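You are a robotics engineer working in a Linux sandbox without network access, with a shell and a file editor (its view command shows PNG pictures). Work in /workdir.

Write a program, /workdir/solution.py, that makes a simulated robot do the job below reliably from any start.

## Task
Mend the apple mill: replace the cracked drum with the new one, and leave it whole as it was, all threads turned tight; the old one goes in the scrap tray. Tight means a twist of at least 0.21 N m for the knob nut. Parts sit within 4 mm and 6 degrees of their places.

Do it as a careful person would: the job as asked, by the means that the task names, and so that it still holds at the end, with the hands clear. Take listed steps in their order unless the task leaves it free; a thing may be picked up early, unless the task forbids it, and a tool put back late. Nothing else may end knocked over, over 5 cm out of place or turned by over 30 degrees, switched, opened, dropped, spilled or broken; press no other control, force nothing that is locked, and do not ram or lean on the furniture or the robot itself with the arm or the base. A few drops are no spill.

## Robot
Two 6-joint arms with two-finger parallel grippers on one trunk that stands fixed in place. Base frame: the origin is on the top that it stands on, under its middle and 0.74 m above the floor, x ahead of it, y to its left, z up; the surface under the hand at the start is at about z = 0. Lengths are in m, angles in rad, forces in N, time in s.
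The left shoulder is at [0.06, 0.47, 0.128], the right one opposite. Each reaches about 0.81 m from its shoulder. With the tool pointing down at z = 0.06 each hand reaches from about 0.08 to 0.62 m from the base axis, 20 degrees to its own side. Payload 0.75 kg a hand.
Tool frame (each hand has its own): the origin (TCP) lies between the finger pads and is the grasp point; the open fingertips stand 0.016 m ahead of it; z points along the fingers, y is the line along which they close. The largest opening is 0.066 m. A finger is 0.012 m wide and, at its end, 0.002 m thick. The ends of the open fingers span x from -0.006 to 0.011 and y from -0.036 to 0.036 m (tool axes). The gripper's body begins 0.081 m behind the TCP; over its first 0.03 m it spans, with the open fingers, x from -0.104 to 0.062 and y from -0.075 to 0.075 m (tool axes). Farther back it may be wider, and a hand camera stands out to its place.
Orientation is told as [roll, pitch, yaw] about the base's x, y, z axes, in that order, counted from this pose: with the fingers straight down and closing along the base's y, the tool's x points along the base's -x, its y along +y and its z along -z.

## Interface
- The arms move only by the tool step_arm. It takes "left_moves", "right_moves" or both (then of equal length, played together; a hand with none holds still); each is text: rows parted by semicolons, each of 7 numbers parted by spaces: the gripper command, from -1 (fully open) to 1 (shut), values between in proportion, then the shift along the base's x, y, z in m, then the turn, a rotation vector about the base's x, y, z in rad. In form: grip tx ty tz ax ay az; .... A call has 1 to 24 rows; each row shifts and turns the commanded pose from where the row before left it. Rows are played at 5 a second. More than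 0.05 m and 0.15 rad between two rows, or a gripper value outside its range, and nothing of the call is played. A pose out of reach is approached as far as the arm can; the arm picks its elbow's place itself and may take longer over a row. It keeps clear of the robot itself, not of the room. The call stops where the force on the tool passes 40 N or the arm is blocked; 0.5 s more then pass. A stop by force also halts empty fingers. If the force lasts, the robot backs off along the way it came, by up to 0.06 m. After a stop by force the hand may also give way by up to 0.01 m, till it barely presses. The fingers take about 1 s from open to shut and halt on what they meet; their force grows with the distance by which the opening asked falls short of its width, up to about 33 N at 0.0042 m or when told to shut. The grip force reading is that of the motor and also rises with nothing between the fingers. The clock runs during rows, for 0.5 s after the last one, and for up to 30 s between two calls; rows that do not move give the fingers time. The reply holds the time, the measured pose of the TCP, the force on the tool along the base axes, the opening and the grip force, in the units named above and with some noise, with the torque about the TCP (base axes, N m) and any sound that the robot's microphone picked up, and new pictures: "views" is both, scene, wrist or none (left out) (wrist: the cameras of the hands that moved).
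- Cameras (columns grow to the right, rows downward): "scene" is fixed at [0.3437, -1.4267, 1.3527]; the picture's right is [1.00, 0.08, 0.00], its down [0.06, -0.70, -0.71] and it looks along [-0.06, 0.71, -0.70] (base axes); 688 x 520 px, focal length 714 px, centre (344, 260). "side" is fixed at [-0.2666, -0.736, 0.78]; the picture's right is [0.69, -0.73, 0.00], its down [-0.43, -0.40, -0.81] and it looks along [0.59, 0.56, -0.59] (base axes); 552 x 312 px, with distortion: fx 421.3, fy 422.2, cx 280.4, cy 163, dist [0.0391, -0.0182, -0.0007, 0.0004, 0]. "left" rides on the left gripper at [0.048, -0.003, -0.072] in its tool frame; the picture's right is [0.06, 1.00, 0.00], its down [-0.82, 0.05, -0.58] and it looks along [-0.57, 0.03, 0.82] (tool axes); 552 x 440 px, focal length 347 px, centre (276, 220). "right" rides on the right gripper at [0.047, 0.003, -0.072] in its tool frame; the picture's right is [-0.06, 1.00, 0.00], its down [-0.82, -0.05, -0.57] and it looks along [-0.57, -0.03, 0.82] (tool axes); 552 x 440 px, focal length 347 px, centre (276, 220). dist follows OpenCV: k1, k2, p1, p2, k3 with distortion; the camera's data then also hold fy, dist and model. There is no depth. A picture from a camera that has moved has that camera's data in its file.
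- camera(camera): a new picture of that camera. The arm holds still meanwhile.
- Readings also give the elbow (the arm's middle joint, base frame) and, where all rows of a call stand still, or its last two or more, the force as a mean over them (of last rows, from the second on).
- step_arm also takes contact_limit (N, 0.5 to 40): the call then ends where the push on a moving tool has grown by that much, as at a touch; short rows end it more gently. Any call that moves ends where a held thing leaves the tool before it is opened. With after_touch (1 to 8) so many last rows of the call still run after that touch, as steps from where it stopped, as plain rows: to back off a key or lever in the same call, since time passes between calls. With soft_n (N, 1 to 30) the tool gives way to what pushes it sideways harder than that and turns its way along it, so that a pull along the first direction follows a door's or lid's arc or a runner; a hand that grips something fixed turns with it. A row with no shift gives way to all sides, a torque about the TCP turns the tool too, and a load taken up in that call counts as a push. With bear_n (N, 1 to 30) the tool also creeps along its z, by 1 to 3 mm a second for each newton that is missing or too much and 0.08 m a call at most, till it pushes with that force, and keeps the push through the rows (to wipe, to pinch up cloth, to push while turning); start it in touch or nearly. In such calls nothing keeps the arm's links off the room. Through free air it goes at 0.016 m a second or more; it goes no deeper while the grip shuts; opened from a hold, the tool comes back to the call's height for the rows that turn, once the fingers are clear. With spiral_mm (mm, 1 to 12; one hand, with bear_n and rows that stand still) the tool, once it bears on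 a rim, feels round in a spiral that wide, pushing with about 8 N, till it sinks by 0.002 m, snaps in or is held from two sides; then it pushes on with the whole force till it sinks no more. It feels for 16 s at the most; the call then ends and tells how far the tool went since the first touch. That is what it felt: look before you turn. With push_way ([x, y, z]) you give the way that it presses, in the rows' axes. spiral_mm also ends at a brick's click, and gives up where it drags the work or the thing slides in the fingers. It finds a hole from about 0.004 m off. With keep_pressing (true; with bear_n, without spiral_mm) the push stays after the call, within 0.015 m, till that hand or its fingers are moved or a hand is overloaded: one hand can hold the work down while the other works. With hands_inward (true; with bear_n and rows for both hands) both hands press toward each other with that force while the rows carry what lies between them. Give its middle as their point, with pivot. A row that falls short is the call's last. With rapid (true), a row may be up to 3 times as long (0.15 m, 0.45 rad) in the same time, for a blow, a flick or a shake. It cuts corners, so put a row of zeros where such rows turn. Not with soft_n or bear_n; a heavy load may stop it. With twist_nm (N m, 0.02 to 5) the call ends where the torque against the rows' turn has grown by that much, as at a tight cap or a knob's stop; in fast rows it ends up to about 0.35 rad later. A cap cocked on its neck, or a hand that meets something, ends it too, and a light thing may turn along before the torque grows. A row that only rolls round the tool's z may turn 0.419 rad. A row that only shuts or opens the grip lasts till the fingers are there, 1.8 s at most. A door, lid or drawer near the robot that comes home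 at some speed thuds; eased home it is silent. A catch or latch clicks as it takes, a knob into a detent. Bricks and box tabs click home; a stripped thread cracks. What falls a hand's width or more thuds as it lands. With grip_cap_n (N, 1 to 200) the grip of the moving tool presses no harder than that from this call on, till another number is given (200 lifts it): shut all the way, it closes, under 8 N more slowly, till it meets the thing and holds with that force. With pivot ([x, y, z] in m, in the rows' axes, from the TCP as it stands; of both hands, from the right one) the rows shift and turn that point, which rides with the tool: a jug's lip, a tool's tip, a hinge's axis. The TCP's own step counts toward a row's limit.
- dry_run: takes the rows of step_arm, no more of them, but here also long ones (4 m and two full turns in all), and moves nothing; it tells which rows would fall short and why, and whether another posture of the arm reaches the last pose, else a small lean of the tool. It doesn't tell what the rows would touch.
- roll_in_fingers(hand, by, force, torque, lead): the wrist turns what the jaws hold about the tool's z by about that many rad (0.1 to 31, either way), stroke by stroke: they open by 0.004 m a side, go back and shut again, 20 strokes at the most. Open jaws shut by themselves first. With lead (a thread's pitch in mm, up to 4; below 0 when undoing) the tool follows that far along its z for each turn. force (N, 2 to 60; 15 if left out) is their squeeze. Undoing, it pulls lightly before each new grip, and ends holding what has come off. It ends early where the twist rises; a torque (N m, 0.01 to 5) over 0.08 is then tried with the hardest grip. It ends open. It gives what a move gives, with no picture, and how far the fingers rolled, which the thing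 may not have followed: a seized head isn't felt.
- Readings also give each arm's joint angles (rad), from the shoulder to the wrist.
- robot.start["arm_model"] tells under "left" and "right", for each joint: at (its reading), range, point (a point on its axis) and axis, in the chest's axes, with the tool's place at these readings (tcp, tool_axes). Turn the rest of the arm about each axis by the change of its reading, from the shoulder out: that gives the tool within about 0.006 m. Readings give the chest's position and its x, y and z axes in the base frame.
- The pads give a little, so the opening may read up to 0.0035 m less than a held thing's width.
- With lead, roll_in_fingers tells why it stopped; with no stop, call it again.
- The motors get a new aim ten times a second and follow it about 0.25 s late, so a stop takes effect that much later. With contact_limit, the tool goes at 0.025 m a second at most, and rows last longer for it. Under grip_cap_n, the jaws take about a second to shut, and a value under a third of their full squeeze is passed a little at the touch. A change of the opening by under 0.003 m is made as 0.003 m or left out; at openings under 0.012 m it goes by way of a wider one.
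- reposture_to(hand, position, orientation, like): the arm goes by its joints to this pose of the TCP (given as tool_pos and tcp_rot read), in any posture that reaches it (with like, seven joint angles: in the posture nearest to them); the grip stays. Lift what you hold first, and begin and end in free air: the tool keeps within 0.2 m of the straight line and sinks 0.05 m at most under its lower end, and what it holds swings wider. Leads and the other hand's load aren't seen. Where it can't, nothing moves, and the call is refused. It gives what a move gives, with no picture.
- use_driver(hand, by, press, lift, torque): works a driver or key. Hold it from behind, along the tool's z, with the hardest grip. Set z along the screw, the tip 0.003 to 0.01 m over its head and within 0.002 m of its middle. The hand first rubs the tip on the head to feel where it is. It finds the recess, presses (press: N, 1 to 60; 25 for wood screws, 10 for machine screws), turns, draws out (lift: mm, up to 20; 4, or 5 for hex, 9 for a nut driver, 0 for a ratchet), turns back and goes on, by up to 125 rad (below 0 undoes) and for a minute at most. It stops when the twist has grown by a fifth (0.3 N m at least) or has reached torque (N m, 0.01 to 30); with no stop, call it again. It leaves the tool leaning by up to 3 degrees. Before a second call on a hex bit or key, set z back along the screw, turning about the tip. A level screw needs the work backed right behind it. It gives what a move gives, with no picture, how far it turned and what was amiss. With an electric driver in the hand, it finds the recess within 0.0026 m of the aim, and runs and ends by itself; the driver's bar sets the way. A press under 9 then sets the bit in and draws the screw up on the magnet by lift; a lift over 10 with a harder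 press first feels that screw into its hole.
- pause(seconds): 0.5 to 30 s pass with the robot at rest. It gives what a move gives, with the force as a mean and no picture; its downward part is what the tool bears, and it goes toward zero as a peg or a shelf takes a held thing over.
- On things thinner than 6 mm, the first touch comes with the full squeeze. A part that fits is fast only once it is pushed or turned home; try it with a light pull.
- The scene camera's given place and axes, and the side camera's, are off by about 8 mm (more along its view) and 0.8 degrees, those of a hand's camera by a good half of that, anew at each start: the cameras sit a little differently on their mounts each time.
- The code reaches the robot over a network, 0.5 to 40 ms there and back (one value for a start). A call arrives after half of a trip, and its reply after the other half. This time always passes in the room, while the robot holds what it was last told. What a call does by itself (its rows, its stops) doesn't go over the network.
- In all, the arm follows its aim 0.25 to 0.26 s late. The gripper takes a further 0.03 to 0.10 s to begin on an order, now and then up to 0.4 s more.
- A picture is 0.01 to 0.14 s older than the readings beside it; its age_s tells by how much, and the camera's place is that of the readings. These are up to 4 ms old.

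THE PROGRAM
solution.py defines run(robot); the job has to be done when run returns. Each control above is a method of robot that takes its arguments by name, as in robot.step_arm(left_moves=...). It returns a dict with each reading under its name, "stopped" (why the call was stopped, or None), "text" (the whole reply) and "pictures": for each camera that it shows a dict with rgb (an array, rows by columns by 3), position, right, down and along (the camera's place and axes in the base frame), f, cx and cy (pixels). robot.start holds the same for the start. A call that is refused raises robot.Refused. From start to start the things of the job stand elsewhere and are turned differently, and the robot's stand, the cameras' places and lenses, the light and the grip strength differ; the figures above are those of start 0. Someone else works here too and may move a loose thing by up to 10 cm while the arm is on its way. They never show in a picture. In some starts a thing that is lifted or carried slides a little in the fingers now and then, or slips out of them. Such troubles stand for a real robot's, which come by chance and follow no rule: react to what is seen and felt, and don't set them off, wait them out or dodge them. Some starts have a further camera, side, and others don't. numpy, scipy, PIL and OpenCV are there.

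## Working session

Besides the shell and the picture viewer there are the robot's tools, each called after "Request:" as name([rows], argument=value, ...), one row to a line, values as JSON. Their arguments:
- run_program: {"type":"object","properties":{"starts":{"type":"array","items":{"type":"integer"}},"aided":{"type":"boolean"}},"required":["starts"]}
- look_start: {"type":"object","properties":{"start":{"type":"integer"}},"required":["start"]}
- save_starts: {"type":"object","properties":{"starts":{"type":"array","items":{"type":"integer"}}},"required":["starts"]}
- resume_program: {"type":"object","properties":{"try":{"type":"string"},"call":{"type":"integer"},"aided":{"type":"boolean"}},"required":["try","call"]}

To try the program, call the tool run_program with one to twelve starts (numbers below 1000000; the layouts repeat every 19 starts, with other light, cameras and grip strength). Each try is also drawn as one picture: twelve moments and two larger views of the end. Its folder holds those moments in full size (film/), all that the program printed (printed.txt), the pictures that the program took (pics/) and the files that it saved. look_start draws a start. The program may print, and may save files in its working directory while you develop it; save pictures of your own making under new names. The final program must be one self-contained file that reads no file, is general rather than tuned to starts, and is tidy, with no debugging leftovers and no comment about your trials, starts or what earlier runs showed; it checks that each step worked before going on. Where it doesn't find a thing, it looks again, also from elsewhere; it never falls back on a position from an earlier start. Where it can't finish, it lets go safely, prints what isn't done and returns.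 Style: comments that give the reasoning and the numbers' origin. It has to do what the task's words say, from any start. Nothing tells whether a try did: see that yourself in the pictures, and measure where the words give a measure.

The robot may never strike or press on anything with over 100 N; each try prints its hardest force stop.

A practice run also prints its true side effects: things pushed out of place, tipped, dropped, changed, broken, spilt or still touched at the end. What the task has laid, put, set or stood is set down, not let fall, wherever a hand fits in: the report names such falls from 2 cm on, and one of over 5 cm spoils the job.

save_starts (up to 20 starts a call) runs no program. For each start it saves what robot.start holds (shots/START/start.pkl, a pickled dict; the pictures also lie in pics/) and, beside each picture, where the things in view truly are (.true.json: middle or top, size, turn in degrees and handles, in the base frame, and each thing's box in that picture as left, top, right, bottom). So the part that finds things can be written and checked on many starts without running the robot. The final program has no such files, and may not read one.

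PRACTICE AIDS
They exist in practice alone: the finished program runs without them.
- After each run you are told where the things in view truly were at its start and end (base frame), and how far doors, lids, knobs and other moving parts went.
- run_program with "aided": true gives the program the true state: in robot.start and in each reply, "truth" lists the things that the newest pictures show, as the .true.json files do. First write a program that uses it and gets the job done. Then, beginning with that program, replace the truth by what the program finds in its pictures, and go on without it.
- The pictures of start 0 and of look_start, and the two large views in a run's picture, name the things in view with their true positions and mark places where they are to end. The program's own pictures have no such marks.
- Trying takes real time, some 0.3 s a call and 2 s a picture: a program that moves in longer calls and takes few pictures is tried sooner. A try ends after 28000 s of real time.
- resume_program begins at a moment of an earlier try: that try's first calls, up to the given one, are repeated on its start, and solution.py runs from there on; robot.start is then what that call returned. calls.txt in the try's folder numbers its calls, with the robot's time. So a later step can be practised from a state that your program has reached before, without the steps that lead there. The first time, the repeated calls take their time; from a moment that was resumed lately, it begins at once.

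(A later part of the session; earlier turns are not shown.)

```bash
cd /workdir && cat src/c_parts.py src/d_arm.py
```

```text
# ------------------------------------------------------------------ the things
# All poses are in the mill's frame: its origin is on the table under the hopper's
# middle, z is up, and the handwheel is on the -y side.  The sizes were measured by
# fitting these shapes to close pictures; they are good to about 0.3 mm.

AXLE_Z = 90.0
STUDS = (np.array([36.0, 58.0, 0.0]), np.array([-36.0, -58.0, 0.0]))
STUD_TOP = 140.2


def frame_shape():
    solids = [box(74.7, 74.6, (0, 7.3), GREEN)]
    for y in ((-63.8, -52.1), (52.1, 63.8)):
        solids.append(box(52.85, y, (7.3, AXLE_Z), GREEN, [box(6.5, y, (84, AXLE_Z))]))
    for x in ((-52.85, -49.5), (49.5, 52.85)):
        solids.append(box(x, 52.1, (50.8, 77.4), GREEN))
    for x, y in itertools.product((-65.1, 65.1), (-64.1, 64.1)):
        solids.append(rod(Z, (7.3, 9), 3.4, STEEL, at=(x, y, 0), facets=12))
    # Each side wall has a long stud and, opposite it, a short peg.
    for stud in STUDS:
        for at, top, radius in ((stud, STUD_TOP, 4), (stud * (-1, 1, 1), 101.6, 2.6)):
            solids.append(rod(Z, (AXLE_Z, top - 1.2), radius, STEEL, at=at, facets=16))
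            solids.append(rod(Z, (top - 1.2, top), (radius, radius - 1), STEEL, at=at, facets=16))
    return Shape(*solids)


def drum_shape(body, metal, tooth_top):
    """About the middle of its body; the square end is at -y.  Every other row of teeth
    is set off along the axle, so the teeth tell how the square is turned."""
    teeth = [box(1.2, (y - 3, y + 3), (21.8, tooth_top), metal).moved(turned(Y, row * 45))
             for row in range(8) for y in np.arange(-2.5, 3) * 15 + (-3.5 if row % 2 else 2.5)]
    return Shape(rod(Y, 48.4, 22.3, body, facets=32), rod(Y, (-79.4, 68.5), 5.9, metal),
                 box(3.95, (-102.8, -79.4), 3.95, metal), *teeth)


def hopper_shape():
    """About the middle of its underside."""
    inside = Solid(slab((-26, 26), (-40, 40), 7.7), slab((-66, 66), (-40, 40), 55.6))
    holes = [box(26, 40, (0, 7.7))] + [rod(Z, (0, 7.7), 4.7, at=stud, facets=16) for stud in STUDS]
    return Shape(box(51.8, 67.9, (0, 7.7), WOOD, holes),
                 Solid(slab((-31.3, 31.3), (-45.7, 45.7), 7.7), slab((-71.4, 71.4), (-45.7, 45.7), 55.6), WOOD, [inside]))


def wheel_shape():
    """About the middle of its hub; the crank handle hangs below it."""
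    spoke = box((10.9, 41), 2.55, 3.75, RED)
    return Shape(rod(Y, 5.75, 49.9, RED, [rod(Y, 5.75, 40.4, facets=32)], facets=48),
                 box(10.9, 9.8, 10.9, RED, [box(4.45, 9.8, 4.45)]),
                 *(spoke.moved(turned(Y, angle)) for angle in range(0, 360, 90)),
                 rod(Y, (-27.6, -2.55), (8, 5.2), WOOD, at=(0, 0, -27.8), facets=16),
                 rod(Y, (-35.8, -27.6), (6.45, 8), WOOD, at=(0, 0, -27.8), facets=16))


def nut_shape():
    """About its foot.  The head's eight lobes are made of two solids with four each."""
    rim = np.array([apply(turned(Z, lobe + side), (14.4 if side else 16.5) * X)
                    for lobe in range(0, 360, 90) for side in (-22.5, 0, 22.5)])
    half = Solid(rim + 60.3 * Z, rim + 79.8 * Z, BLACK)
    return Shape(rod(Z, (1, 60.3), 8.05, STEEL), half, half.moved(turned(Z, 45)), creases=False)


def stand_shape():
    rails = [box(69.7, y, (4, 36), BROWN, [box(x, y, (29, 36)) for x in ((-46.6, -33.4), (33.4, 46.6))])
             for y in ((-64.3, -54.5), (54.5, 64.3))]
    return Shape(box(75, 69, (0, 4), BROWN), *rails)


FRAME = frame_shape()
HOPPER = hopper_shape()
WHEEL = wheel_shape()
CAP = Shape(box(51.5, 6.85, (0, 28), OCHRE,
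                [box(6.8, 6.85, (0, 6.6))] + [rod(Z, (0, 28), 4.75, at=(x, 0, 0), facets=16) for x in (-36, 36)]))
RING = Shape(rod(Y, 5.85, 12, OCHRE, [rod(Y, 5.85, 6.7)]))
NUT = nut_shape()
OLD_DRUM, NEW_DRUM = drum_shape(BROWN, RUST, 22.6), drum_shape(WOOD, STEEL, 25)
STAND = stand_shape()
# The tray's edges are rounded, so only its silhouette is sharp.
TRAY = Shape(Solid(slab((-47, 47), (-112, 112), 0), slab((-50, 50), (-115, 115), 25), RED, [box(45, 110, (4, 25))]),
             creases=False)
BLOCK = Shape(box(50, 37, (0, 18), BROWN, [box(34, (-33.9, -21.2), (4, 18)), box(7, (7.3, 32.2), (14.6, 18))]))
LEAFLET = Shape(Solid(slab((-210, 210), (-95, -92), 0), slab((-210, 210), (51, 54), 263), PAPER))
# What the robot has on the table, in its own frame: a mast that leans back, and each
# arm's foot with a case behind it.
ROBOT = Shape(rod(Z, (0, 45), 44, STEEL), rod(Z, (45, 100), 34, BLACK),
              rod(Z, (0, 560), 25, BLACK).moved(pose(70 * Z) @ turned(Y, -16)),
              *(solid for y in (-470, 470) for solid in (rod(Z, (0, 20), 105, BLACK, at=(60, y, 0), facets=8),
                                                         rod(Z, (20, 110), 60, BLACK, at=(60, y, 0), facets=8),
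                                                         box((-130, -20), (y - 55, y + 55), (0, 70), BLACK))))


def fingers(opening, back=-24.0):
    """The two fingers in the tool's frame, from their tips to `back`."""
    share = (15.8 - back) / 39.2
    x = (-1.4 - 13.7 * share, 8.6 + 7.8 * share)
    sides = ((opening / 2 + 0.15, opening / 2 + 1.65), (opening / 2 + 0.15 + 3.7 * share, opening / 2 + 1.65 + 17.1 * share))
    return Shape(*(Solid(slab((-1.4, 8.6), np.multiply(sides[0], s), 15.8), slab(x, np.multiply(sides[1], s), back), BLACK)
                   for s in (-1, 1)), creases=False)


@cache
def hand_solids(opening):
    """The whole hand: the fingers, the body as the task gives it, and the two cameras' cases."""
    return (*fingers(opening, -81).solids, box((-104, 62), 75, (-111, -81)), box((-125, 62), 75, (-200, -111)),
            box((32, 64), 20, (-95, -62)))


# ------------------------------------------------------------------ how they are handled

DOWN = np.diag([-1.0, 1.0, -1.0])   # the tool's axes with the fingers straight down


def above(place, heading=0):
    """The tool pointing down; at heading 0 it closes along y, with its camera on the -x side."""
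    return pose(place) @ turned(Z, heading) @ pose(rotation=DOWN)


def turns(axis, step, end=360, start=0):
    return [turned(axis, angle) for angle in np.arange(start, end, step)]


@dataclass(eq=False)
class Grasp:
    tool: np.ndarray    # its pose in the part's frame
    width: float        # what the opening reads with the part between the fingers
    opening: float      # of the fingers as they come and go
    cost: float = 0.0   # if it is only a second choice


def grasps(tools, leans, pinch, *details):
    """Ways to put the tool's point `pinch` where one of `tools` is, with the camera on either
    side, leaning about the line along which the fingers close."""
    return [Grasp(tool @ side @ turned(Y, lean) @ pose(np.negative(pinch)), *details)
            for tool in tools for side in turns(Z, 180) for lean in leans]


@dataclass(eq=False)
class Kind:
    shape: Shape
    downs: tuple = (-Z,)        # what may point down on the table: first as wanted, then each a quarter turn farther off
    spins: tuple = (SAME,)      # turns that leave it so alike that only a close look tells
    twins: tuple = (SAME,)      # turns that change nothing
    ways: tuple = ()            # to grasp it
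    axis: tuple = (0, 0, 0)     # along which it may slide and about which it may roll
    telltale: Shape = None      # the small piece that tells its ends apart, where that matters

    @cached_property
    def grasps(self):
        """Those of its ways in which the open hand keeps off the part itself."""
        return [grasp for grasp in self.ways
                if min(solid.outside(apply(inv(grasp.tool), self.shape.skin[0])).min() for solid in hand_solids(grasp.opening)) > 1]

    @cached_property
    def rests(self):
        upright = [pose(rotation=turn(swing(unit(down), -Z) if unit(down)[2] < 0.99 else np.pi * Y)) for down in self.downs]
        return [shifted(t, -apply(t, self.shape.corners)[:, 2].min() * Z) for t in upright]

    def tilt(self, where, down):
        """The turn that makes `down` point down; a roll about the axis does not count."""
        down = unit(down)
        if any(self.axis):
            across = np.eye(3) - np.outer(self.axis, self.axis)
            down = down - across @ down + np.linalg.norm(across @ down) * unit(across @ -where[2, :3])
        return swing(where[:3, :3] @ down, -Z)

    def levelled(self, where):
        """A pose without the errors that measuring gives a lying part: a tilt of up to 8 degrees on the
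        table and of 4 on something else, and some mm of height."""
        tilt = min((self.tilt(where, down) for down in self.downs), key=np.linalg.norm)
        level = pivoted(where, apply(where, self.shape.middle), tilt)
        height = apply(level, self.shape.corners)[:, 2].min()
        if np.linalg.norm(tilt) > (8 if height < 3.5 else 4) * DEG:
            return where
        return shifted(level, -height * Z) if height < 3.5 else level


# Grasps that lean by 45 degrees or more are for a part that has fallen over: it is taken
# leaning one way and set down leaning the other, which gives it a quarter turn.  The other
# grasps of a fallen part serve to get it out of a narrow place first.
# The pads' middle lies 2.5 mm off the TCP, and the fingertips 16 mm ahead of it.
PADS, TIPS = (2.5, 0, 0), (3.3, 0, 12)
LEANS = (0, -15, 15, -30, 30)

# The nut is held on two lobes a side, with the fingertips 4 mm below its head: lower, they
# would brush the hopper.  Fallen, it lies on head and foot, and is taken by the sleeve.
NUT_GRIP = 72.0
NUT_KIND = Kind(NUT, downs=(-Z, np.array([0.917, 0.38, -0.12]), Z), twins=turns(Z, 45), spins=turns(Z, 11.25, 45), axis=Z,
                ways=grasps([above(NUT_GRIP * Z, heading) for heading in np.arange(22.5, 180, 45)], [0], (0, 0, 0), 30.5, 46)
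                + grasps([above(38 * Z, heading) for heading in np.arange(0, 180, 22.5)], (-60, 60, -90, 90, -120, 120), (3.3, 0, 10), 15.5, 32)
                + grasps([above(48 * Z, heading) for heading in np.arange(0, 180, 22.5)], (-60, 60, -90, 90, -120, 120), (3.3, 0, 13), 15.5, 26, 5))
# The hopper is too wide for the fingers, so it is taken by one of its two upright walls.
HOPPER_KIND = Kind(HOPPER, ways=grasps([above((0, y, 48)) for y in (-42.85, 42.85)], LEANS, PADS, 5.3, 26))
# The wheel is taken by its rim, with its middle so far off the tool's axis that the camera
# sees both ends of the rim.  Fallen, it lies on hub or handle, and a finger goes between two spokes.
WHEEL_KIND = Kind(WHEEL, downs=(-Z, X - Z, -X - Z, X + Z, Z - X, Y, np.array([0, -0.92, 0.39])), spins=turns(Y, 15), axis=Y,
                  ways=grasps([roll @ above((0, 0, 0)) for roll in turns(Y, 15)], [0], (-12.4, 0, 46.3), 11.5, 36)
                  + grasps([roll @ above((45.2, 0, 0), 90) for roll in turns(Y, 90, start=45)], (-50, 50, -90, 90, -130, 130), TIPS, 9.5, 24))
# The ring is taken by the fingertips, leaning so that the camera looks into its bore; in a narrow place, by its faces.
RING_KIND = Kind(RING, downs=(-Z, Y), twins=[flip @ roll for flip in turns(Z, 180) for roll in turns(Y, 15)], axis=Y,
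                 ways=grasps([roll @ above((0, 0, 0), 90) for roll in turns(Y, 15)], (-20, -30, -55, -72, -90), (-1, 0, 11), 22.7, 38)
                 + grasps([roll @ above((0, 0, 0)) for roll in turns(Y, 15)], [0], (3.3, 0, 7.5), 11.5, 24, 10))
# A cap is taken at its stud, where the drum leaves room for a finger to go deep.
# One that lies on its side can only be stood on its end, and from there be laid upright.
CAP_KIND = Kind(CAP, downs=(-Z, -X, X, Y, Z),
                ways=grasps([above((32, 0, 14))], range(-90, 91, 15), TIPS, 13.7, 27)
                + grasps([above((-32, 0, 14)), pose((32, 0, 14)), pose((-32, 0, 14))], range(-90, 91, 15), TIPS, 13.7, 27, 10)
                + grasps([pose((x, -1.5, 14)) @ turned(X, -90) for x in (-32, 0, 32)], range(-45, 46, 15), TIPS, 27.7, 44))
# With its teeth a drum is a prism of sixteen faces, and lies still only on one of them.
DRUM_FACES = turns(Y, 22.5, start=11.25)
OLD_DRUM_KIND = Kind(OLD_DRUM, twins=turns(Y, 90), spins=[flip @ roll for flip in turns(Z, 180) for roll in turns(Y, 15, 90)], axis=Y,
                     ways=grasps([roll @ above((0, -4, 0), 90) for roll in DRUM_FACES], LEANS, (2.5, 0, 9), 46, 60))
NEW_DRUM_KIND = replace(OLD_DRUM_KIND, shape=NEW_DRUM, telltale=Shape(rod(Y, (-79.4, -68.5), 5.9, STEEL), NEW_DRUM.solids[2]))


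# ------------------------------------------------------------------ the arms

UPPER_ARM, ELBOW_OFFSET, FOREARM, WRIST = 300.0, 59.55, 300.0, 199.7   # from the arm model
JOINT_LIMITS = np.array([(-3.0, 3.0), (-1.75, 1.18), (0.32, 3.05), (-3.0, 3.0), (0.2, 2.15), (-3.0, 3.0)])
# The elbow reads 0.2 when the arm is straight; the robot follows well only from 13 degrees more.
LEAST_BEND = 0.42
# Fitted to slow moves both ways, in rad: how far each joint sags behind its aim for each
# metre of the lever that the arm's weight has on it, and how far the aim must lead before
# friction lets it move, without load and for each metre of that lever.
SAG = np.array([0, 55.0, 36.0, 70.0, 30.0, 0]) / 1000
DRAG = np.array([2.0, 4.7, 2.0, 2.7, 2.9, 2.4]) / 1000
DRAG_BY_LOAD = np.array([0, 28.0, 13.0, 0, 30.0, 0]) / 1000
WIDEST = 66.0
# The doubt about an arm before it has looked: where its base stands in the mill's frame,
# the zero of each joint, and the camera's seat on the hand.
ARM_DOUBT = np.r_[[20.0] * 3, 1 * DEG, 1 * DEG, 4 * DEG, [3 * DEG] * 6, [4.0] * 3, [0.4 * DEG] * 3]
# What those terms leave unexplained at the tool.
ARM_SCATTER = spread(0.7, 0.25)


class Trouble(Exception):
    """A step that did not work."""


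class Stopped(Trouble):
    """A move that the robot ended early."""


def slopes(function, x, step=1e-5):
    """The matrix that tells how a pose changes with the numbers it depends on."""
    here = function(x)
    return np.array([change_to(function(x + step * e), here) / step for e in np.eye(len(x))]).T


def finger_shadow(view, tool, opening):
    """The pixels that the hand's own fingers cover."""
    mask = np.zeros(view.blind.shape, np.uint8)
    for finger, border in zip(fingers(opening).solids, (-999, 999)):
        corners = view.project(apply(tool, finger.corners))[0]
        tip, inner_tip, outer, inner = corners[[2, 0, 6, 4]]
        # Behind the tapered part each finger has a square heel.
        heel = tip + 1.45 * (outer - tip)
        edge = [corners[1], tip, heel, heel + (border, 0), (heel[0] + border, 999), inner_tip + 4 * (inner - inner_tip), inner_tip]
        cv2.fillPoly(mask, [np.int32(np.round(edge))], 1)
    return cv2.dilate(mask, np.ones((7, 7), np.uint8)) > 0


class Arm:
    """One arm.  Its readings are off by degrees, so it learns its own errors from what
    its camera sees, and is always told where the tool is truly to go."""

    def __init__(self, robot, name):
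        self.robot, self.name = robot, name
        self.side = 1 if name == "left" else -1
        self.shoulder = (np.array(robot.start["arm_model"][name]["point"][1]) + robot.start["chest position"]) * 1000
        self.grip, self.held = -1.0, None
        self.read(robot.start)
        self.aim, self.bias = self.q, np.zeros(6)
        view = View(robot.start["pictures"][name])
        self.first_mount, self.tint, self.mount_mark = inv(self.forward(self.q)) @ view.camera, view.table_tint(), None
        self.begin(SAME)

    def begin(self, base):
        """Forgets what it has learnt, and takes the robot to stand at about this pose."""
        self.first_base, self.local, self.marks = base, SAME, []
        self.errors, self.errors_cov = np.zeros(18), np.diag(ARM_DOUBT ** 2)

    # -- kinematics

    def forward(self, q):
        """The tool's pose in the robot's own reckoning."""
        about_z = -self.side * Z
        upper = turn(about_z * q[0]) @ turn(Y * q[1])
        fore = upper @ turn(Y * q[2])
        hand = fore @ turn(about_z * q[3]) @ turn(Y * q[4]) @ turn(about_z * q[5])
        return pose(self.shoulder + upper @ (ELBOW_OFFSET, 0, UPPER_ARM) + fore[:, 2] * FOREARM + hand[:, 2] * WRIST, hand)

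    def links(self, q):
        """The places of the elbow and the wrist, and the joints' axes."""
        about_z = -self.side * Z
        upper = turn(about_z * q[0]) @ turn(Y * q[1])
        fore = upper @ turn(Y * q[2])
        bent = fore @ turn(about_z * q[3]) @ turn(Y * q[4])
        elbow = self.shoulder + upper @ (ELBOW_OFFSET, 0, UPPER_ARM)
        return elbow, elbow + fore[:, 2] * FOREARM, np.array([about_z, upper[:, 1], upper[:, 1], fore @ about_z, bent[:, 1], bent[:, 2]])

    def inverse(self, tool):
        """Elbow-up joint angles for a pose; past full reach the arm is just stretched."""
        wrist = tool[:3, 3] - WRIST * tool[:3, 2] - self.shoulder
        upper, span = np.hypot(UPPER_ARM, ELBOW_OFFSET), np.linalg.norm(wrist)
        bend = np.arccos(np.clip((span ** 2 - upper ** 2 - FOREARM ** 2) / (2 * upper * FOREARM), -1, 1))
        kink, heading = np.arctan2(ELBOW_OFFSET, UPPER_ARM), np.arctan2(wrist[1], wrist[0])
        lift = np.arccos(wrist[2] / span) - np.arctan2(FOREARM * np.sin(bend), upper + FOREARM * np.cos(bend)) - kink
        hand = (turn(Z * heading) @ turn(Y * (lift + bend + kink))).T @ tool[:3, :3]
        roll = -self.side * np.arctan2(hand[2, 1], -hand[2, 0])
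        return np.array([-self.side * heading, lift, bend + kink, -self.side * np.arctan2(hand[1, 2], hand[0, 2]),
                         np.arccos(np.clip(hand[2, 2], -1, 1)), roll])

    @property
    def base(self):
        return self.local @ nudged(self.first_base, self.errors[:6])

    @property
    def mount(self):
        return nudged(self.first_mount, self.errors[12:])

    @property
    def tool(self):
        return self.tool_at(self.q)

    def tool_at(self, q):
        return self.base @ self.forward(q + self.errors[6:12])

    def joints_for(self, tool):
        return wrapped(self.inverse(inv(self.base) @ tool) - self.errors[6:12])

    @staticmethod
    def allowed(q):
        return bool(((q > JOINT_LIMITS[:, 0]) & (q < JOINT_LIMITS[:, 1])).all())

    def effort(self, tool):
        """How awkward a pose is: nothing with the elbow well bent, the tool upright and the
        wrist far from its stops; infinite out of reach."""
        if tool[2, 2] > -0.3:
            return np.inf
        q = self.joints_for(tool)
        if not self.allowed(q) or q[2] < LEAST_BEND or abs(q[5]) > 2.9:
            return np.inf
        awkward = ((1.2 - q[2]) / 0.35, (q[2] - 2.3) / 0.3, np.arccos(min(-tool[2, 2], 1)) / (25 * DEG),
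                   (abs(q[3]) - 1.4) / 0.3, (0.6 - q[4]) / 0.12, (abs(q[5]) - 2.4) / 0.4)
        return float((np.maximum(awkward, 0) ** 2).sum())

    def within_reach(self, tool):
        """The pose, leaning outward or inward as far as it takes to reach it.  It leans about what the
        hand holds, so that this stays where it was meant to be."""
        pivot = (tool @ self.held.pose if self.held else tool)[:3, 3]
        across = unit(np.cross(pivot - apply(self.base, self.shoulder), Z))
        for lean in sorted(range(-20, 50), key=abs):
            leaning = pivoted(tool, pivot, across * lean * DEG)
            q = self.joints_for(leaning)
            if q[2] > LEAST_BEND + 0.08 and JOINT_LIMITS[4, 0] + 0.05 < q[4] < JOINT_LIMITS[4, 1] - 0.05:
                break
        return leaning

    # -- learning its errors

    def camera_for(self, q, errors):
        return nudged(self.first_base, errors[:6]) @ self.forward(q + errors[6:12]) @ nudged(self.first_mount, errors[12:])

    def place_camera(self, view):
        """Gives one of its views the camera's pose, and the doubt about it, as known by now."""
        tool = self.tool_at(view.joints)
        by_errors = slopes(lambda errors: self.camera_for(view.joints, errors), self.errors)
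        view.camera = tool @ self.mount
        view.doubt = by_errors @ self.errors_cov @ by_errors.T + carried(ARM_SCATTER, tool, view.camera)

    def look(self):
        self.play([self.aim], views="wrist")
        view = View(self.reply["pictures"][self.name], self.tint)
        view.joints = self.q
        self.place_camera(view)
        view.blind = finger_shadow(view, self.tool, self.opening)
        return view

    def seat_camera(self):
        """The fingers show in every picture, which tells how the camera sits on the hand."""
        view = View(self.reply["pictures"][self.name], self.tint)
        view.camera, view.doubt = self.first_mount, np.diag(ARM_DOUBT[12:] ** 2)
        cov, found = locate(view, fingers(self.opening), SAME, view.doubt_at(SAME)).alone()
        cov = carried(cov + spread(0.2, 0.4), SAME, self.first_mount)
        self.mount_mark = inv(found) @ self.first_mount, np.linalg.inv(np.linalg.cholesky(cov))
        self.fit()

    def learn(self, view, seen):
        """Takes in a sighting of the mill, which truly stands at the origin."""
        seen_cov, found = seen.alone()
        scatter = carried(ARM_SCATTER, self.tool_at(view.joints), SAME)
        # Sightings from one posture err alike, so a new one takes the place of its nearest.
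        gaps = [np.linalg.norm(q - view.joints) for q, _, _ in self.marks]
        if gaps and (min(gaps) < 0.04 or len(gaps) >= 30):
            del self.marks[np.argmin(gaps)]
        self.marks.append((view.joints, inv(view.camera) @ found, np.linalg.inv(np.linalg.cholesky(seen_cov + scatter))))
        self.fit()
        # The rest of the misfit belongs to this posture, and holds for moves near it.
        rest = change_to(SAME, self.camera_for(view.joints, self.errors) @ self.marks[-1][1])
        self.local = nudged(SAME, scatter @ np.linalg.solve(seen_cov + scatter, rest))
        self.place_camera(view)

    def fit(self):
        def misfits(errors):
            rows = [errors / ARM_DOUBT]
            if self.mount_mark:
                rows.append(self.mount_mark[1] @ change_to(nudged(self.first_mount, errors[12:]), self.mount_mark[0]))
            for q, mill, scale in self.marks:
                row = scale @ change_to(self.camera_for(q, errors) @ mill, SAME)
                # A sighting that is far out counts less.
                rows.append(row / (1 + row @ row / 25) ** 0.25)
            return np.concatenate(rows)

        result = least_squares(misfits, self.errors, x_scale=ARM_DOUBT, max_nfev=12 if len(self.marks) < 6 else 3)
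        self.errors, self.errors_cov = result.x, np.linalg.inv(result.jac.T @ result.jac)

    # -- moving

    def read(self, reply):
        def get(key):
            return np.array(reply[f"{self.name}_{key}"])
        # The tool's pose is read more finely than the joints are, so it refines them.
        told = pose(get("tool_pos") * 1000, Rotation.from_euler("xyz", get("tcp_rot")).as_matrix() @ DOWN)
        q = np.delete(get("joint angles"), 2)
        fine = np.repeat([1 / 0.05, 1 / 0.0005], 3)
        rows = slopes(self.forward, q) * fine[:, None]
        self.q = q + np.linalg.solve(rows.T @ rows + np.eye(6) / 0.001 ** 2, rows.T @ (fine * change_to(told, self.forward(q))))
        self.opening, self.squeeze = float(get("opening")) * 1000, float(get("finger_force"))
        self.force, self.torque, self.reply = get("ft_force"), get("wrist_torque"), reply

    def call(self, method, **arguments):
        try:
            reply = getattr(self.robot, method)(**arguments)
        except self.robot.Refused as refusal:
            raise Trouble(f"{method} was refused: {refusal}") from None
        self.read(reply)
        return reply

    def anchor(self):
        """Rows count from the commanded pose, which is not told at the start; this sets it."""
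        self.aim, self.bias = self.q + self.friction(self.q)[0] - self.bias, np.zeros(6)
        aim = self.forward(self.aim)
        self.call("reposture_to", hand=self.name, position=list(aim[:3, 3] / 1000),
                  orientation=list(Rotation.from_matrix(aim[:3, :3] @ DOWN).as_euler("xyz")),
                  like=list(np.insert(self.q, 2, 0)))

    def play(self, aims, **options):
        """Sends a row for each set of joint aims."""
        for first in range(0, len(aims), 24):
            rows = []
            for aim in aims[first:first + 24]:
                change = change_to(self.forward(aim), self.forward(self.aim))
                rows.append(" ".join(f"{v:.7f}" for v in (self.grip, *change[:3] / 1000, *change[3:])))
                self.aim = aim
            reply = self.call("step_arm", **{f"{self.name}_moves": "; ".join(rows)}, **options)
            stopped = reply["stopped"] or ("out of reach" if "out of reach" in reply["text"] else None)
            if stopped:
                # A stop moves the commanded pose to the measured one, from which the arm would sag.
                self.anchor()
            if self.has_dropped():
                raise Trouble(f"the {self.held.name} has slipped out of the fingers")
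            if stopped:
                raise Stopped(f"the {self.name} arm stopped: {stopped}")

    def has_dropped(self):
        return self.held and self.opening < 0.5 * self.held.grasp.width

    def friction(self, q):
        """The middle and the half width of the band in which each joint's aim may lead it
        without moving it."""
        elbow, wrist, axes = self.links(q)
        hand = wrist + 110 * axes[5]
        arms = [0 * X, (elbow + hand) / 2 - self.shoulder, hand - elbow, hand - wrist, hand - wrist, 0 * X]
        lever_arm = (np.cross(arms, -Z) * axes).sum(1) / 1000
        return self.bias - SAG * lever_arm, DRAG + DRAG_BY_LOAD * abs(lever_arm)

    def follow(self, path, speed, free=True, **options):
        """Runs through joint angles at `speed` mm a row, each joint's aim leading it by
        what friction takes, so that the tool keeps to the path."""
        if self.allowed(self.q) and not self.allowed(path[-1]):
            raise Trouble(f"the {self.name} arm does not reach so far")
        path = np.array([self.q, *path])
        tools = [self.forward(q) for q in path]
        steps = [change_to(b, a) for a, b in zip(tools, tools[1:])]
        travel = np.cumsum([0] + [max(np.linalg.norm(s[:3]), 230 * np.linalg.norm(s[3:]), 1e-6) for s in steps])
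        # Fast moves begin and end gently.
        rows = int(np.ceil(travel[-1] / speed)) + (3 if speed > 8 else 0)
        pace = np.minimum(np.minimum(np.arange(rows) + 1, rows - np.arange(rows)), 3 if speed > 8 else 1)
        marks = np.cumsum(pace) / pace.sum() * travel[-1]
        middle, band = self.friction(self.q)
        at, side, aims = self.q, np.clip((self.aim - middle - self.q) / band, -1, 1), []
        driven = np.zeros(6, bool)
        for q in np.array([np.interp(marks, travel, joint) for joint in path.T]).T:
            # The band is known to about 2 mrad, so it is not crossed for less than that.
            moves = (abs(q - at) > 0.0015) | ((q - at) * side > 0) & (abs(side) > 0.6)
            side, at, driven = np.where(moves, np.sign(q - at), side), np.where(moves, q, at), driven | moves
            middle, band = self.friction(q)
            aims.append(at + middle + side * band)
        self.play(aims, **options)
        if free:
            # The true command wanders off the one sent by some tenths of a mm a call.
            self.bias = self.bias + np.where(driven, 0.7, 0.3) * np.clip(at - self.q, -0.015, 0.015)

    def line(self, goal, start=None):
        """Joint angles along the straight way between two poses; the wrist rolls evenly."""
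        start = self.tool if start is None else start
        change = np.r_[goal[:3, 3] - start[:3, 3], swing(start[:3, 2], goal[:3, 2])]
        rolls = self.joints_for(start)[5], self.joints_for(goal)[5]
        steps = max(np.linalg.norm(change[:3]) / 6, np.linalg.norm(change[3:]) / 0.05, abs(rolls[1] - rolls[0]) / 0.1)
        return [np.r_[self.joints_for(nudged(start, change * share))[:5], np.interp(share, (0, 1), rolls)]
                for share in np.linspace(0, 1, 2 + int(steps))[1:]]

    def slide(self, goal, speed=6.0, free=True):
        self.follow(self.line(goal), speed, free)

    def settle(self, goal, way, within, point=(0, 0, 16), tries=5):
        """Brings a point of the tool to within so many mm of the line that runs through its goal
        along `way`.  A joint at rest sticks and then jumps, so each try backs off 4 mm
        and comes in moving."""
        for attempt in range(tries):
            miss = change_to(goal @ pose(point), self.tool @ pose(point))
            along = miss[:3] @ way
            near = np.linalg.norm(miss[:3] - along * way) < within and abs(along) < 1.5 and np.linalg.norm(miss[3:]) < 0.8 * DEG
            if near or attempt > 1 and along > 3:
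                return
            self.follow([self.joints_for(shifted(goal, -4 * way)), self.joints_for(goal)], 2)

    def open_to(self, opening, **options):
        self.grip = float(np.clip(1 - 2 * opening / WIDEST, -1, 1))
        self.play([self.aim], **options)
```

```bash
cd /workdir && cat src/e_bench.py
```

```text
# ------------------------------------------------------------------ the bench, and planning on it

HOVER = 50.0    # how far back from a grasp the hand waits to look
# Someone may move a loose thing unseen, so the hands cross the table above the tallest part on it:
# the wheel on its rim.
CROSSING = 120.0


@dataclass(eq=False)
class Thing:
    name: str
    kind: Kind
    pose: np.ndarray = None     # in the mill's frame, or while it is held in the tool's; None till found
    place: "Place" = None       # what it sits in; None on the bare table
    places: list = field(default_factory=list)  # that it has been in or on its way to
    holder: Arm = None
    grasp: Grasp = None
    gripped: np.ndarray = None  # its pose in the tool's frame when it was taken, or last slid
    spot: np.ndarray = None     # on the table, where it was last to be set down
    tried: list = field(default_factory=list)   # the grasps that have gone wrong since it last arrived somewhere
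    sure: bool = True           # has a close look told which way round it is?
    lost: bool = False
    faint: bool = False         # was it missed by a look although it was there?
    tight: bool = False

    @property
    def where(self):
        return self.pose if self.holder is None else self.holder.tool @ self.pose

    def place_at(self, where):
        return next((place for place in reversed(self.places) if place.holds(where)), None)


@dataclass(eq=False)
class Place:
    host: Thing                 # None for the bare table
    poses: list                 # that a part may take there, in the host's frame
    length: float = 0.0         # of the way from the part's first touch to such a pose
    way: tuple = (0, 0, -1)     # along which it goes in, in the host's frame
    tip: tuple = None           # the part's point that has to meet a hole or a stud, if any has to
    push: float = 2.0           # how far past the pose it is pushed to be sure that it is home
    turning: bool = True        # has the part to turn as the host turns?
    lean: float = 35.0          # how far the tool may lean there, in degrees
    play: float = 4.0           # how far beside its way a part is still in it
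    costs: list = None          # of the poses, where some are better than others

    @property
    def slid(self):
        """How far the host has slid along the way in.  The drum has play along its axle, and
        what goes on the axle is to end where it was in the mill, wherever the drum is."""
        host = self.host
        return (host.pose - host.place.seat)[:3, 3] @ self.way if host and host.place and not host.holder else 0.0

    @property
    def depth(self):
        return self.length - self.slid

    @property
    def origin(self):
        return SAME if self.host is None else self.host.pose @ pose(np.multiply(self.way, -self.slid))

    @property
    def inward(self):
        return self.origin[:3, :3] @ self.way

    @property
    def seat(self):
        return self.origin @ self.poses[0]

    def holds(self, where):
        """Is a part with this pose in the place, or on its way into it?"""
        off = np.array([(self.origin @ local - where)[:3, 3] for local in self.poses])
        along = off @ self.inward
        return bool(((along > -6) & (along < self.depth) & (np.linalg.norm(np.cross(off, self.inward), axis=1) < self.play)).any())

    def ends(self, tool):
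        """The tool's poses with the part home, and where it first touches."""
        return tool, shifted(tool, -self.depth * self.inward)

    def effort(self, arm, tool):
        return max(map(arm.effort, self.ends(tool))) if -tool[2, 2] > np.cos(self.lean * DEG) else np.inf


TABLE_TOP = Place(None, [], lean=72)


@dataclass
class Move:
    place: Place
    arm: Arm
    grasp: Grasp
    local: np.ndarray   # the part's pose in the place
    twin: np.ndarray    # the turn, of those that change nothing, with which it goes there


class Blocked(Trouble):
    """A part that no hand can get at while another one lies beside it."""

    def __init__(self, thing, by):
        super().__init__(f"the {by.name} is in the way to the {thing.name}")
        self.by = by


def joined(things):
    """One shape made of several things that stand fast together."""
    return Shape(*(solid.moved(thing.pose) for thing in things for solid in thing.kind.shape.solids))


def looking(target, distance, heading, slant, aside=0):
    """The tool's pose from which its camera sees a point, `slant` degrees off straight down, in
    the upper half of the picture, which the fingers leave free, and `aside` degrees off its middle."""
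    view = pose(target) @ turned(Z, heading) @ turned(Y, -slant) @ pose(distance * Z)
    return view @ turned(X, aside) @ turned(Y, 20) @ pose(rotation=DOWN) @ pose((-47.6, 0, 71.7))


def hand_corners(opening):
    return np.vstack([solid.corners for solid in hand_solids(round(opening))])


def lowest_point(arm, tool):
    """The height of the hand or of its load, whichever is lower."""
    load = apply(arm.held.pose, arm.held.kind.shape.corners) if arm.held else np.zeros((0, 3))
    return apply(tool, np.vstack([hand_corners(arm.opening), load]))[:, 2].min()


class Bench:
    """What is known of the things on the table, and how the arms get about among them."""

    def __init__(self, robot):
        self.robot = robot
        self.arms = [Arm(robot, name) for name in ("left", "right")]
        self.trunk = Thing("robot", Kind(ROBOT), SAME)
        self.frame = Thing("mill", Kind(FRAME), SAME)
        self.tray = Thing("scrap tray", Kind(TRAY))
        self.leaflet = Thing("leaflet", Kind(LEAFLET))
        self.stand = Thing("drum stand", Kind(STAND))
        self.block = Thing("slotted block", Kind(BLOCK))
        self.new_drum = Thing("new drum", NEW_DRUM_KIND)

        def fitted(name, kind, host, where, length, **details):
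            place = Place(host, [where], length, **details)
            return Thing(name, kind, place.seat, place, [place])

        # The lengths are from where a stud's top, the axle's end or a wall's edge is first met.
        self.old_drum = fitted("cracked drum", OLD_DRUM_KIND, self.frame, pose(AXLE_Z * Z), 25)
        self.caps = [fitted("bearing cap", CAP_KIND, self.frame, side @ pose((0, STUDS[0][1], AXLE_Z)), STUD_TOP - AXLE_Z,
                            tip=(36, 0, 0)) for side in turns(Z, 180)]
        self.ring = fitted("spacer ring", RING_KIND, self.old_drum, pose(-72.6 * Y), 36,
                           way=Y, tip=(0, 5.85, 0), push=0.5, turning=False)
        self.wheel = fitted("handwheel", WHEEL_KIND, self.old_drum, pose(-91.2 * Y), 21.5, way=Y, tip=(0, 9.8, 0), push=0.5)
        self.hopper = fitted("hopper", HOPPER_KIND, self.frame, pose(118 * Z), STUD_TOP - 118, tip=(0, 0, 0))
        self.nuts = [fitted("knob nut", NUT_KIND, self.frame, pose(stud + 126 * Z), STUD_TOP - 126, tip=(0, 0, 0), lean=5)
                     for stud in STUDS]
        self.parts = [self.old_drum, *self.caps, self.ring, self.wheel, self.hopper, *self.nuts]
        self.loose = [self.tray, self.leaflet, self.stand, self.block, self.new_drum]
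        self.scrap = Place(self.tray, [pose(27.5 * Z) @ side @ pose(17 * Y) @ roll for side in turns(Z, 180) for roll in DRUM_FACES[:4]],
                           21, play=32)
        self.shunned = np.zeros((0, 3))     # spots on the table that did not look bare

    def bodies(self, but=()):
        return [(thing.kind.shape, thing.where) for thing in (self.trunk, self.frame, *self.parts, *self.loose)
                if thing.pose is not None and thing not in but]

    def in_mill(self, thing):
        return thing is self.frame or bool(thing and thing.place and self.in_mill(thing.place.host))

    # -- room

    def obstacles(self, but=()):
        return np.vstack([apply(where, shape.skin[0]) for shape, where in self.bodies(but)])

    @staticmethod
    def clearance(points, arm, tool, opening, load=None):
        """About how near the hand, its load and the forearm come to the points and to the table."""
        groups = [(hand_solids(round(opening)), hand_corners(opening), tool)]
        if load:
            groups.append((load.kind.shape.solids, load.kind.shape.corners, tool @ load.pose))
        least = 40.0
        for solids, corners, where in groups:
            local = apply(inv(where), points)
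            local = local[((local > corners.min(0) - 30) & (local < corners.max(0) + 30)).all(1)]
            least = min(least, apply(where, corners)[:, 2].min(), *(solid.outside(local).min(initial=40) for solid in solids))
        # The forearm with its motors is about 90 mm thick.
        elbow, wrist = apply(arm.base, arm.links(arm.joints_for(tool) + arm.errors[6:12])[:2])
        high = points[points[:, 2] > min(elbow[2], wrist[2]) - 85] - elbow
        along = np.clip(high @ (wrist - elbow) / FOREARM ** 2, 0, 1)
        return min(least, np.linalg.norm(high - np.outer(along, wrist - elbow), axis=1).min(initial=85) - 45)

    def free_table(self, thing, rest):
        """A few spots with room round them, near the mill, and for each arm within easy reach."""
        # The wheel needs the space before it to come off and go on.
        points = np.vstack([self.obstacles([thing]), WHEEL.skin[0] + (0, -130, AXLE_Z), self.shunned])
        spots = apply(self.trunk.pose, np.mgrid[40:521:15, -450:451:15, 0:1].reshape(3, -1).T)

        def cells(at):
            return tuple(np.moveaxis(np.clip(at[..., :2] / 4 + 250.5, 0, 499).astype(int), -1, 0))

        bare = np.ones((500, 500), np.uint8)
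        bare[cells(points[points[:, 2] < 330])] = 0
        distance = 4 * cv2.distanceTransform(bare, cv2.DIST_L2, 5)
        ways = [yaw @ rest for yaw in turns(Z, 45)]
        room = np.array([distance[cells(spots[:, None] + apply(way, thing.kind.shape.skin[0][::9]))].min(1) for way in ways]).T
        # The open fingers need 45 mm beside a thing; more makes every grasp possible.
        cost = np.where(room < 25, np.inf, (np.maximum(75 - room, 0) / 15) ** 2) + (spots ** 2).sum(1, keepdims=True) / 200 ** 2
        chosen = set()
        for arm in self.arms:
            span = np.linalg.norm((spots - apply(arm.base, arm.shoulder))[:, :2], axis=1)
            left = cost.min(1) + np.isinf(cost).mean(1) * 2 + (np.maximum(abs(span - 370) - 110, 0) / 30) ** 2
            for _ in range(5):
                best = left.argmin()
                chosen.update((best, way) for way in np.flatnonzero(np.isfinite(cost[best])))
                left[np.linalg.norm(spots - spots[best], axis=1) < 80] = np.inf
        return replace(TABLE_TOP, poses=[pose(spots[k]) @ ways[way] for k, way in chosen], costs=[cost[k] for k in chosen])

    # -- choosing how to take a thing and where to put it

    def choose(self, thing, place, points, onward=()):
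        """The move into a place that has the least effort and the most room among the points, and after
        which a move to one of the `onward` places is open, if any are named; None if no arm can do it."""
        origin, host = thing.place or TABLE_TOP, place.origin
        source = thing.where if thing.holder or thing.place else thing.kind.levelled(thing.pose)

        def crowding(arm, grasp, where, at):
            tool = where @ grasp.tool
            room = min(self.clearance(points, arm, arm.within_reach(tool @ pose(-HOVER * Z)), WIDEST),
                       *(self.clearance(points, arm, end, grasp.opening) for end in at.ends(tool)))
            # A part sits in the hand up to 2 mm off the plan, which is not to make that plan fail.
            return np.inf if room < (-1.5 if thing.holder else 0.5) else (max(14 - room, 0) / 4) ** 2

        @cache
        def crowding_at_source(arm, grasp):
            return 0 if thing.holder else crowding(arm, grasp, source, origin)

        @cache
        def leads_on(i):
            there = replace(thing, pose=host @ place.poses[i], place=None, holder=None)
            return not onward or any(self.choose(there, better, points) for better in onward)

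        if thing.holder:
            holds = [(0, thing.holder, replace(thing.grasp, tool=inv(thing.pose)))]
        else:
            holds = [(origin.effort(arm, source @ grasp.tool) + grasp.cost + 3 * thing.tried.count(grasp), arm, grasp)
                     for arm in self.arms for grasp in thing.kind.grasps]
        moves = []
        for cost, arm, grasp in (hold for hold in holds if np.isfinite(hold[0])):
            roll = arm.joints_for(source @ grasp.tool)[5]
            for (i, local), twin in itertools.product(enumerate(place.poses), thing.kind.twins if place.host else [SAME]):
                tool = host @ local @ twin @ grasp.tool
                total = cost + place.effort(arm, tool) + (0 if place.costs is None else place.costs[i])
                if np.isfinite(total):
                    moves.append((total + 0.15 * abs(arm.joints_for(tool)[5] - roll), i, Move(place, arm, grasp, local, twin)))
        # Room takes long to work out, so that is done only for moves that may still be the best.
        least, best = np.inf, None
        for total, i, move in sorted(moves, key=lambda item: item[0]):
            if total < least and (total := total + crowding_at_source(move.arm, move.grasp)) < least:
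                total += crowding(move.arm, move.grasp, host @ move.local @ move.twin, place)
                if total < least and leads_on(i):
                    least, best = total, move
        return best

    def plan(self, thing, place):
        """The next move toward a place: straight there if it can be; else to the table for a new grip, as
        nearly upright as can be, and best so that a better move can follow.  A part that
        cannot be made out in the fingers needs a new grip in any case."""
        points = self.obstacles([thing])
        targets = [place] if place.host and not thing.lost else []
        targets += [self.free_table(thing, rest) for rest in thing.kind.rests]
        for foresight, (k, target) in itertools.product((True, False), enumerate(targets)):
            if move := self.choose(thing, target, points, targets[:k] if foresight else ()):
                return move
        for other in (*self.parts, self.new_drum):
            if not (other is thing or other.place or thing.holder):
                points = self.obstacles([thing, other])
                if any(self.choose(thing, target, points) for target in targets):
                    other.spot, self.shunned = None, np.vstack([self.shunned, apply(other.pose, other.kind.shape.skin[0])])
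                    raise Blocked(thing, other)
        thing.sure = bool(thing.holder)
        raise Trouble(f"no arm can take the {thing.name} where it is to go")

    # -- getting there

    def route(self, arm, goal):
        """The lowest clear way up, across and down, as three lists of joint angles; None if there is none."""
        points, start = self.obstacles([arm.held]), arm.tool

        def room(tool):
            return self.clearance(points, arm, tool, arm.opening, arm.held)

        # A fast move keeps 20 mm off everything, but its ends may lie in narrow places.
        ends = [(end, min(room(end), 5) - 2) for end in (start, goal)]

        def clear(path):
            for q in path[::-2]:
                tool = arm.tool_at(q)
                needed = min(least + 0.2 * np.linalg.norm(change_to(tool, end) * (1, 1, 0, 0, 0, 80)) for end, least in ends)
                if not arm.allowed(q) or room(tool) < min(needed, 20):
                    return False
            return True

        far = np.linalg.norm((goal - start)[:2, 3]) > 60
        lowest = max(end[2, 3] + far * max(CROSSING - lowest_point(arm, end), 0) for end in (start, goal))
        # The way round the mast draws the arm in, or swings it to one side.
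        detours = [np.zeros(6), np.array([0, -0.4, 0.4, 0, 0, 0]), *np.outer((0.3, -0.3, 0.6, -0.6), np.eye(6)[0])]
        for detour, height in itertools.product(detours, np.arange(lowest, max(lowest + 1, 400), 20)):
            up, over = (end if height < end[2, 3] + 1 else arm.within_reach(shifted(end, (height - end[2, 3]) * Z))
                        for end in (start, goal))
            first, last = arm.joints_for(up), arm.joints_for(over)
            shares = np.linspace(0, 1, 3 + int(np.linalg.norm((last - first) * (50, 50, 30, 20, 20, 10)) + 100 * abs(detour).max()))
            across = [first + share * (last - first) + detour * np.sqrt(2 * min(share, 1 - share)) for share in shares]
            down = arm.line(goal, over)
            if clear(across) and clear(down):
                return arm.line(up), across, down
        return None

    def travel(self, arm, goal):
        """Takes a hand to a pose some way off, after the other one has made room."""
        for other in self.arms:
            if other is not arm:
                self.rest(other)
        self.go(arm, goal)

    def go(self, arm, goal):
        legs = self.route(arm, goal)
        if not legs:
            raise Trouble(f"the {arm.name} arm has no clear way")
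        for leg, speed in zip(legs, (10, 18, 12) if arm.held else (16, 27, 16)):
            if abs(np.array(leg) - arm.q).max() > 0.01:
                arm.follow(leg, speed)
        arm.local = SAME
        arm.anchor()

    def aside(self, arm):
        """Out on an arm's own side, higher than anything on the table."""
        return self.trunk.pose @ above((300, arm.side * 500, 330))

    def rest(self, arm):
        if apart(arm.tool, self.aside(arm))[0] > 60:
            self.go(arm, self.aside(arm))
```

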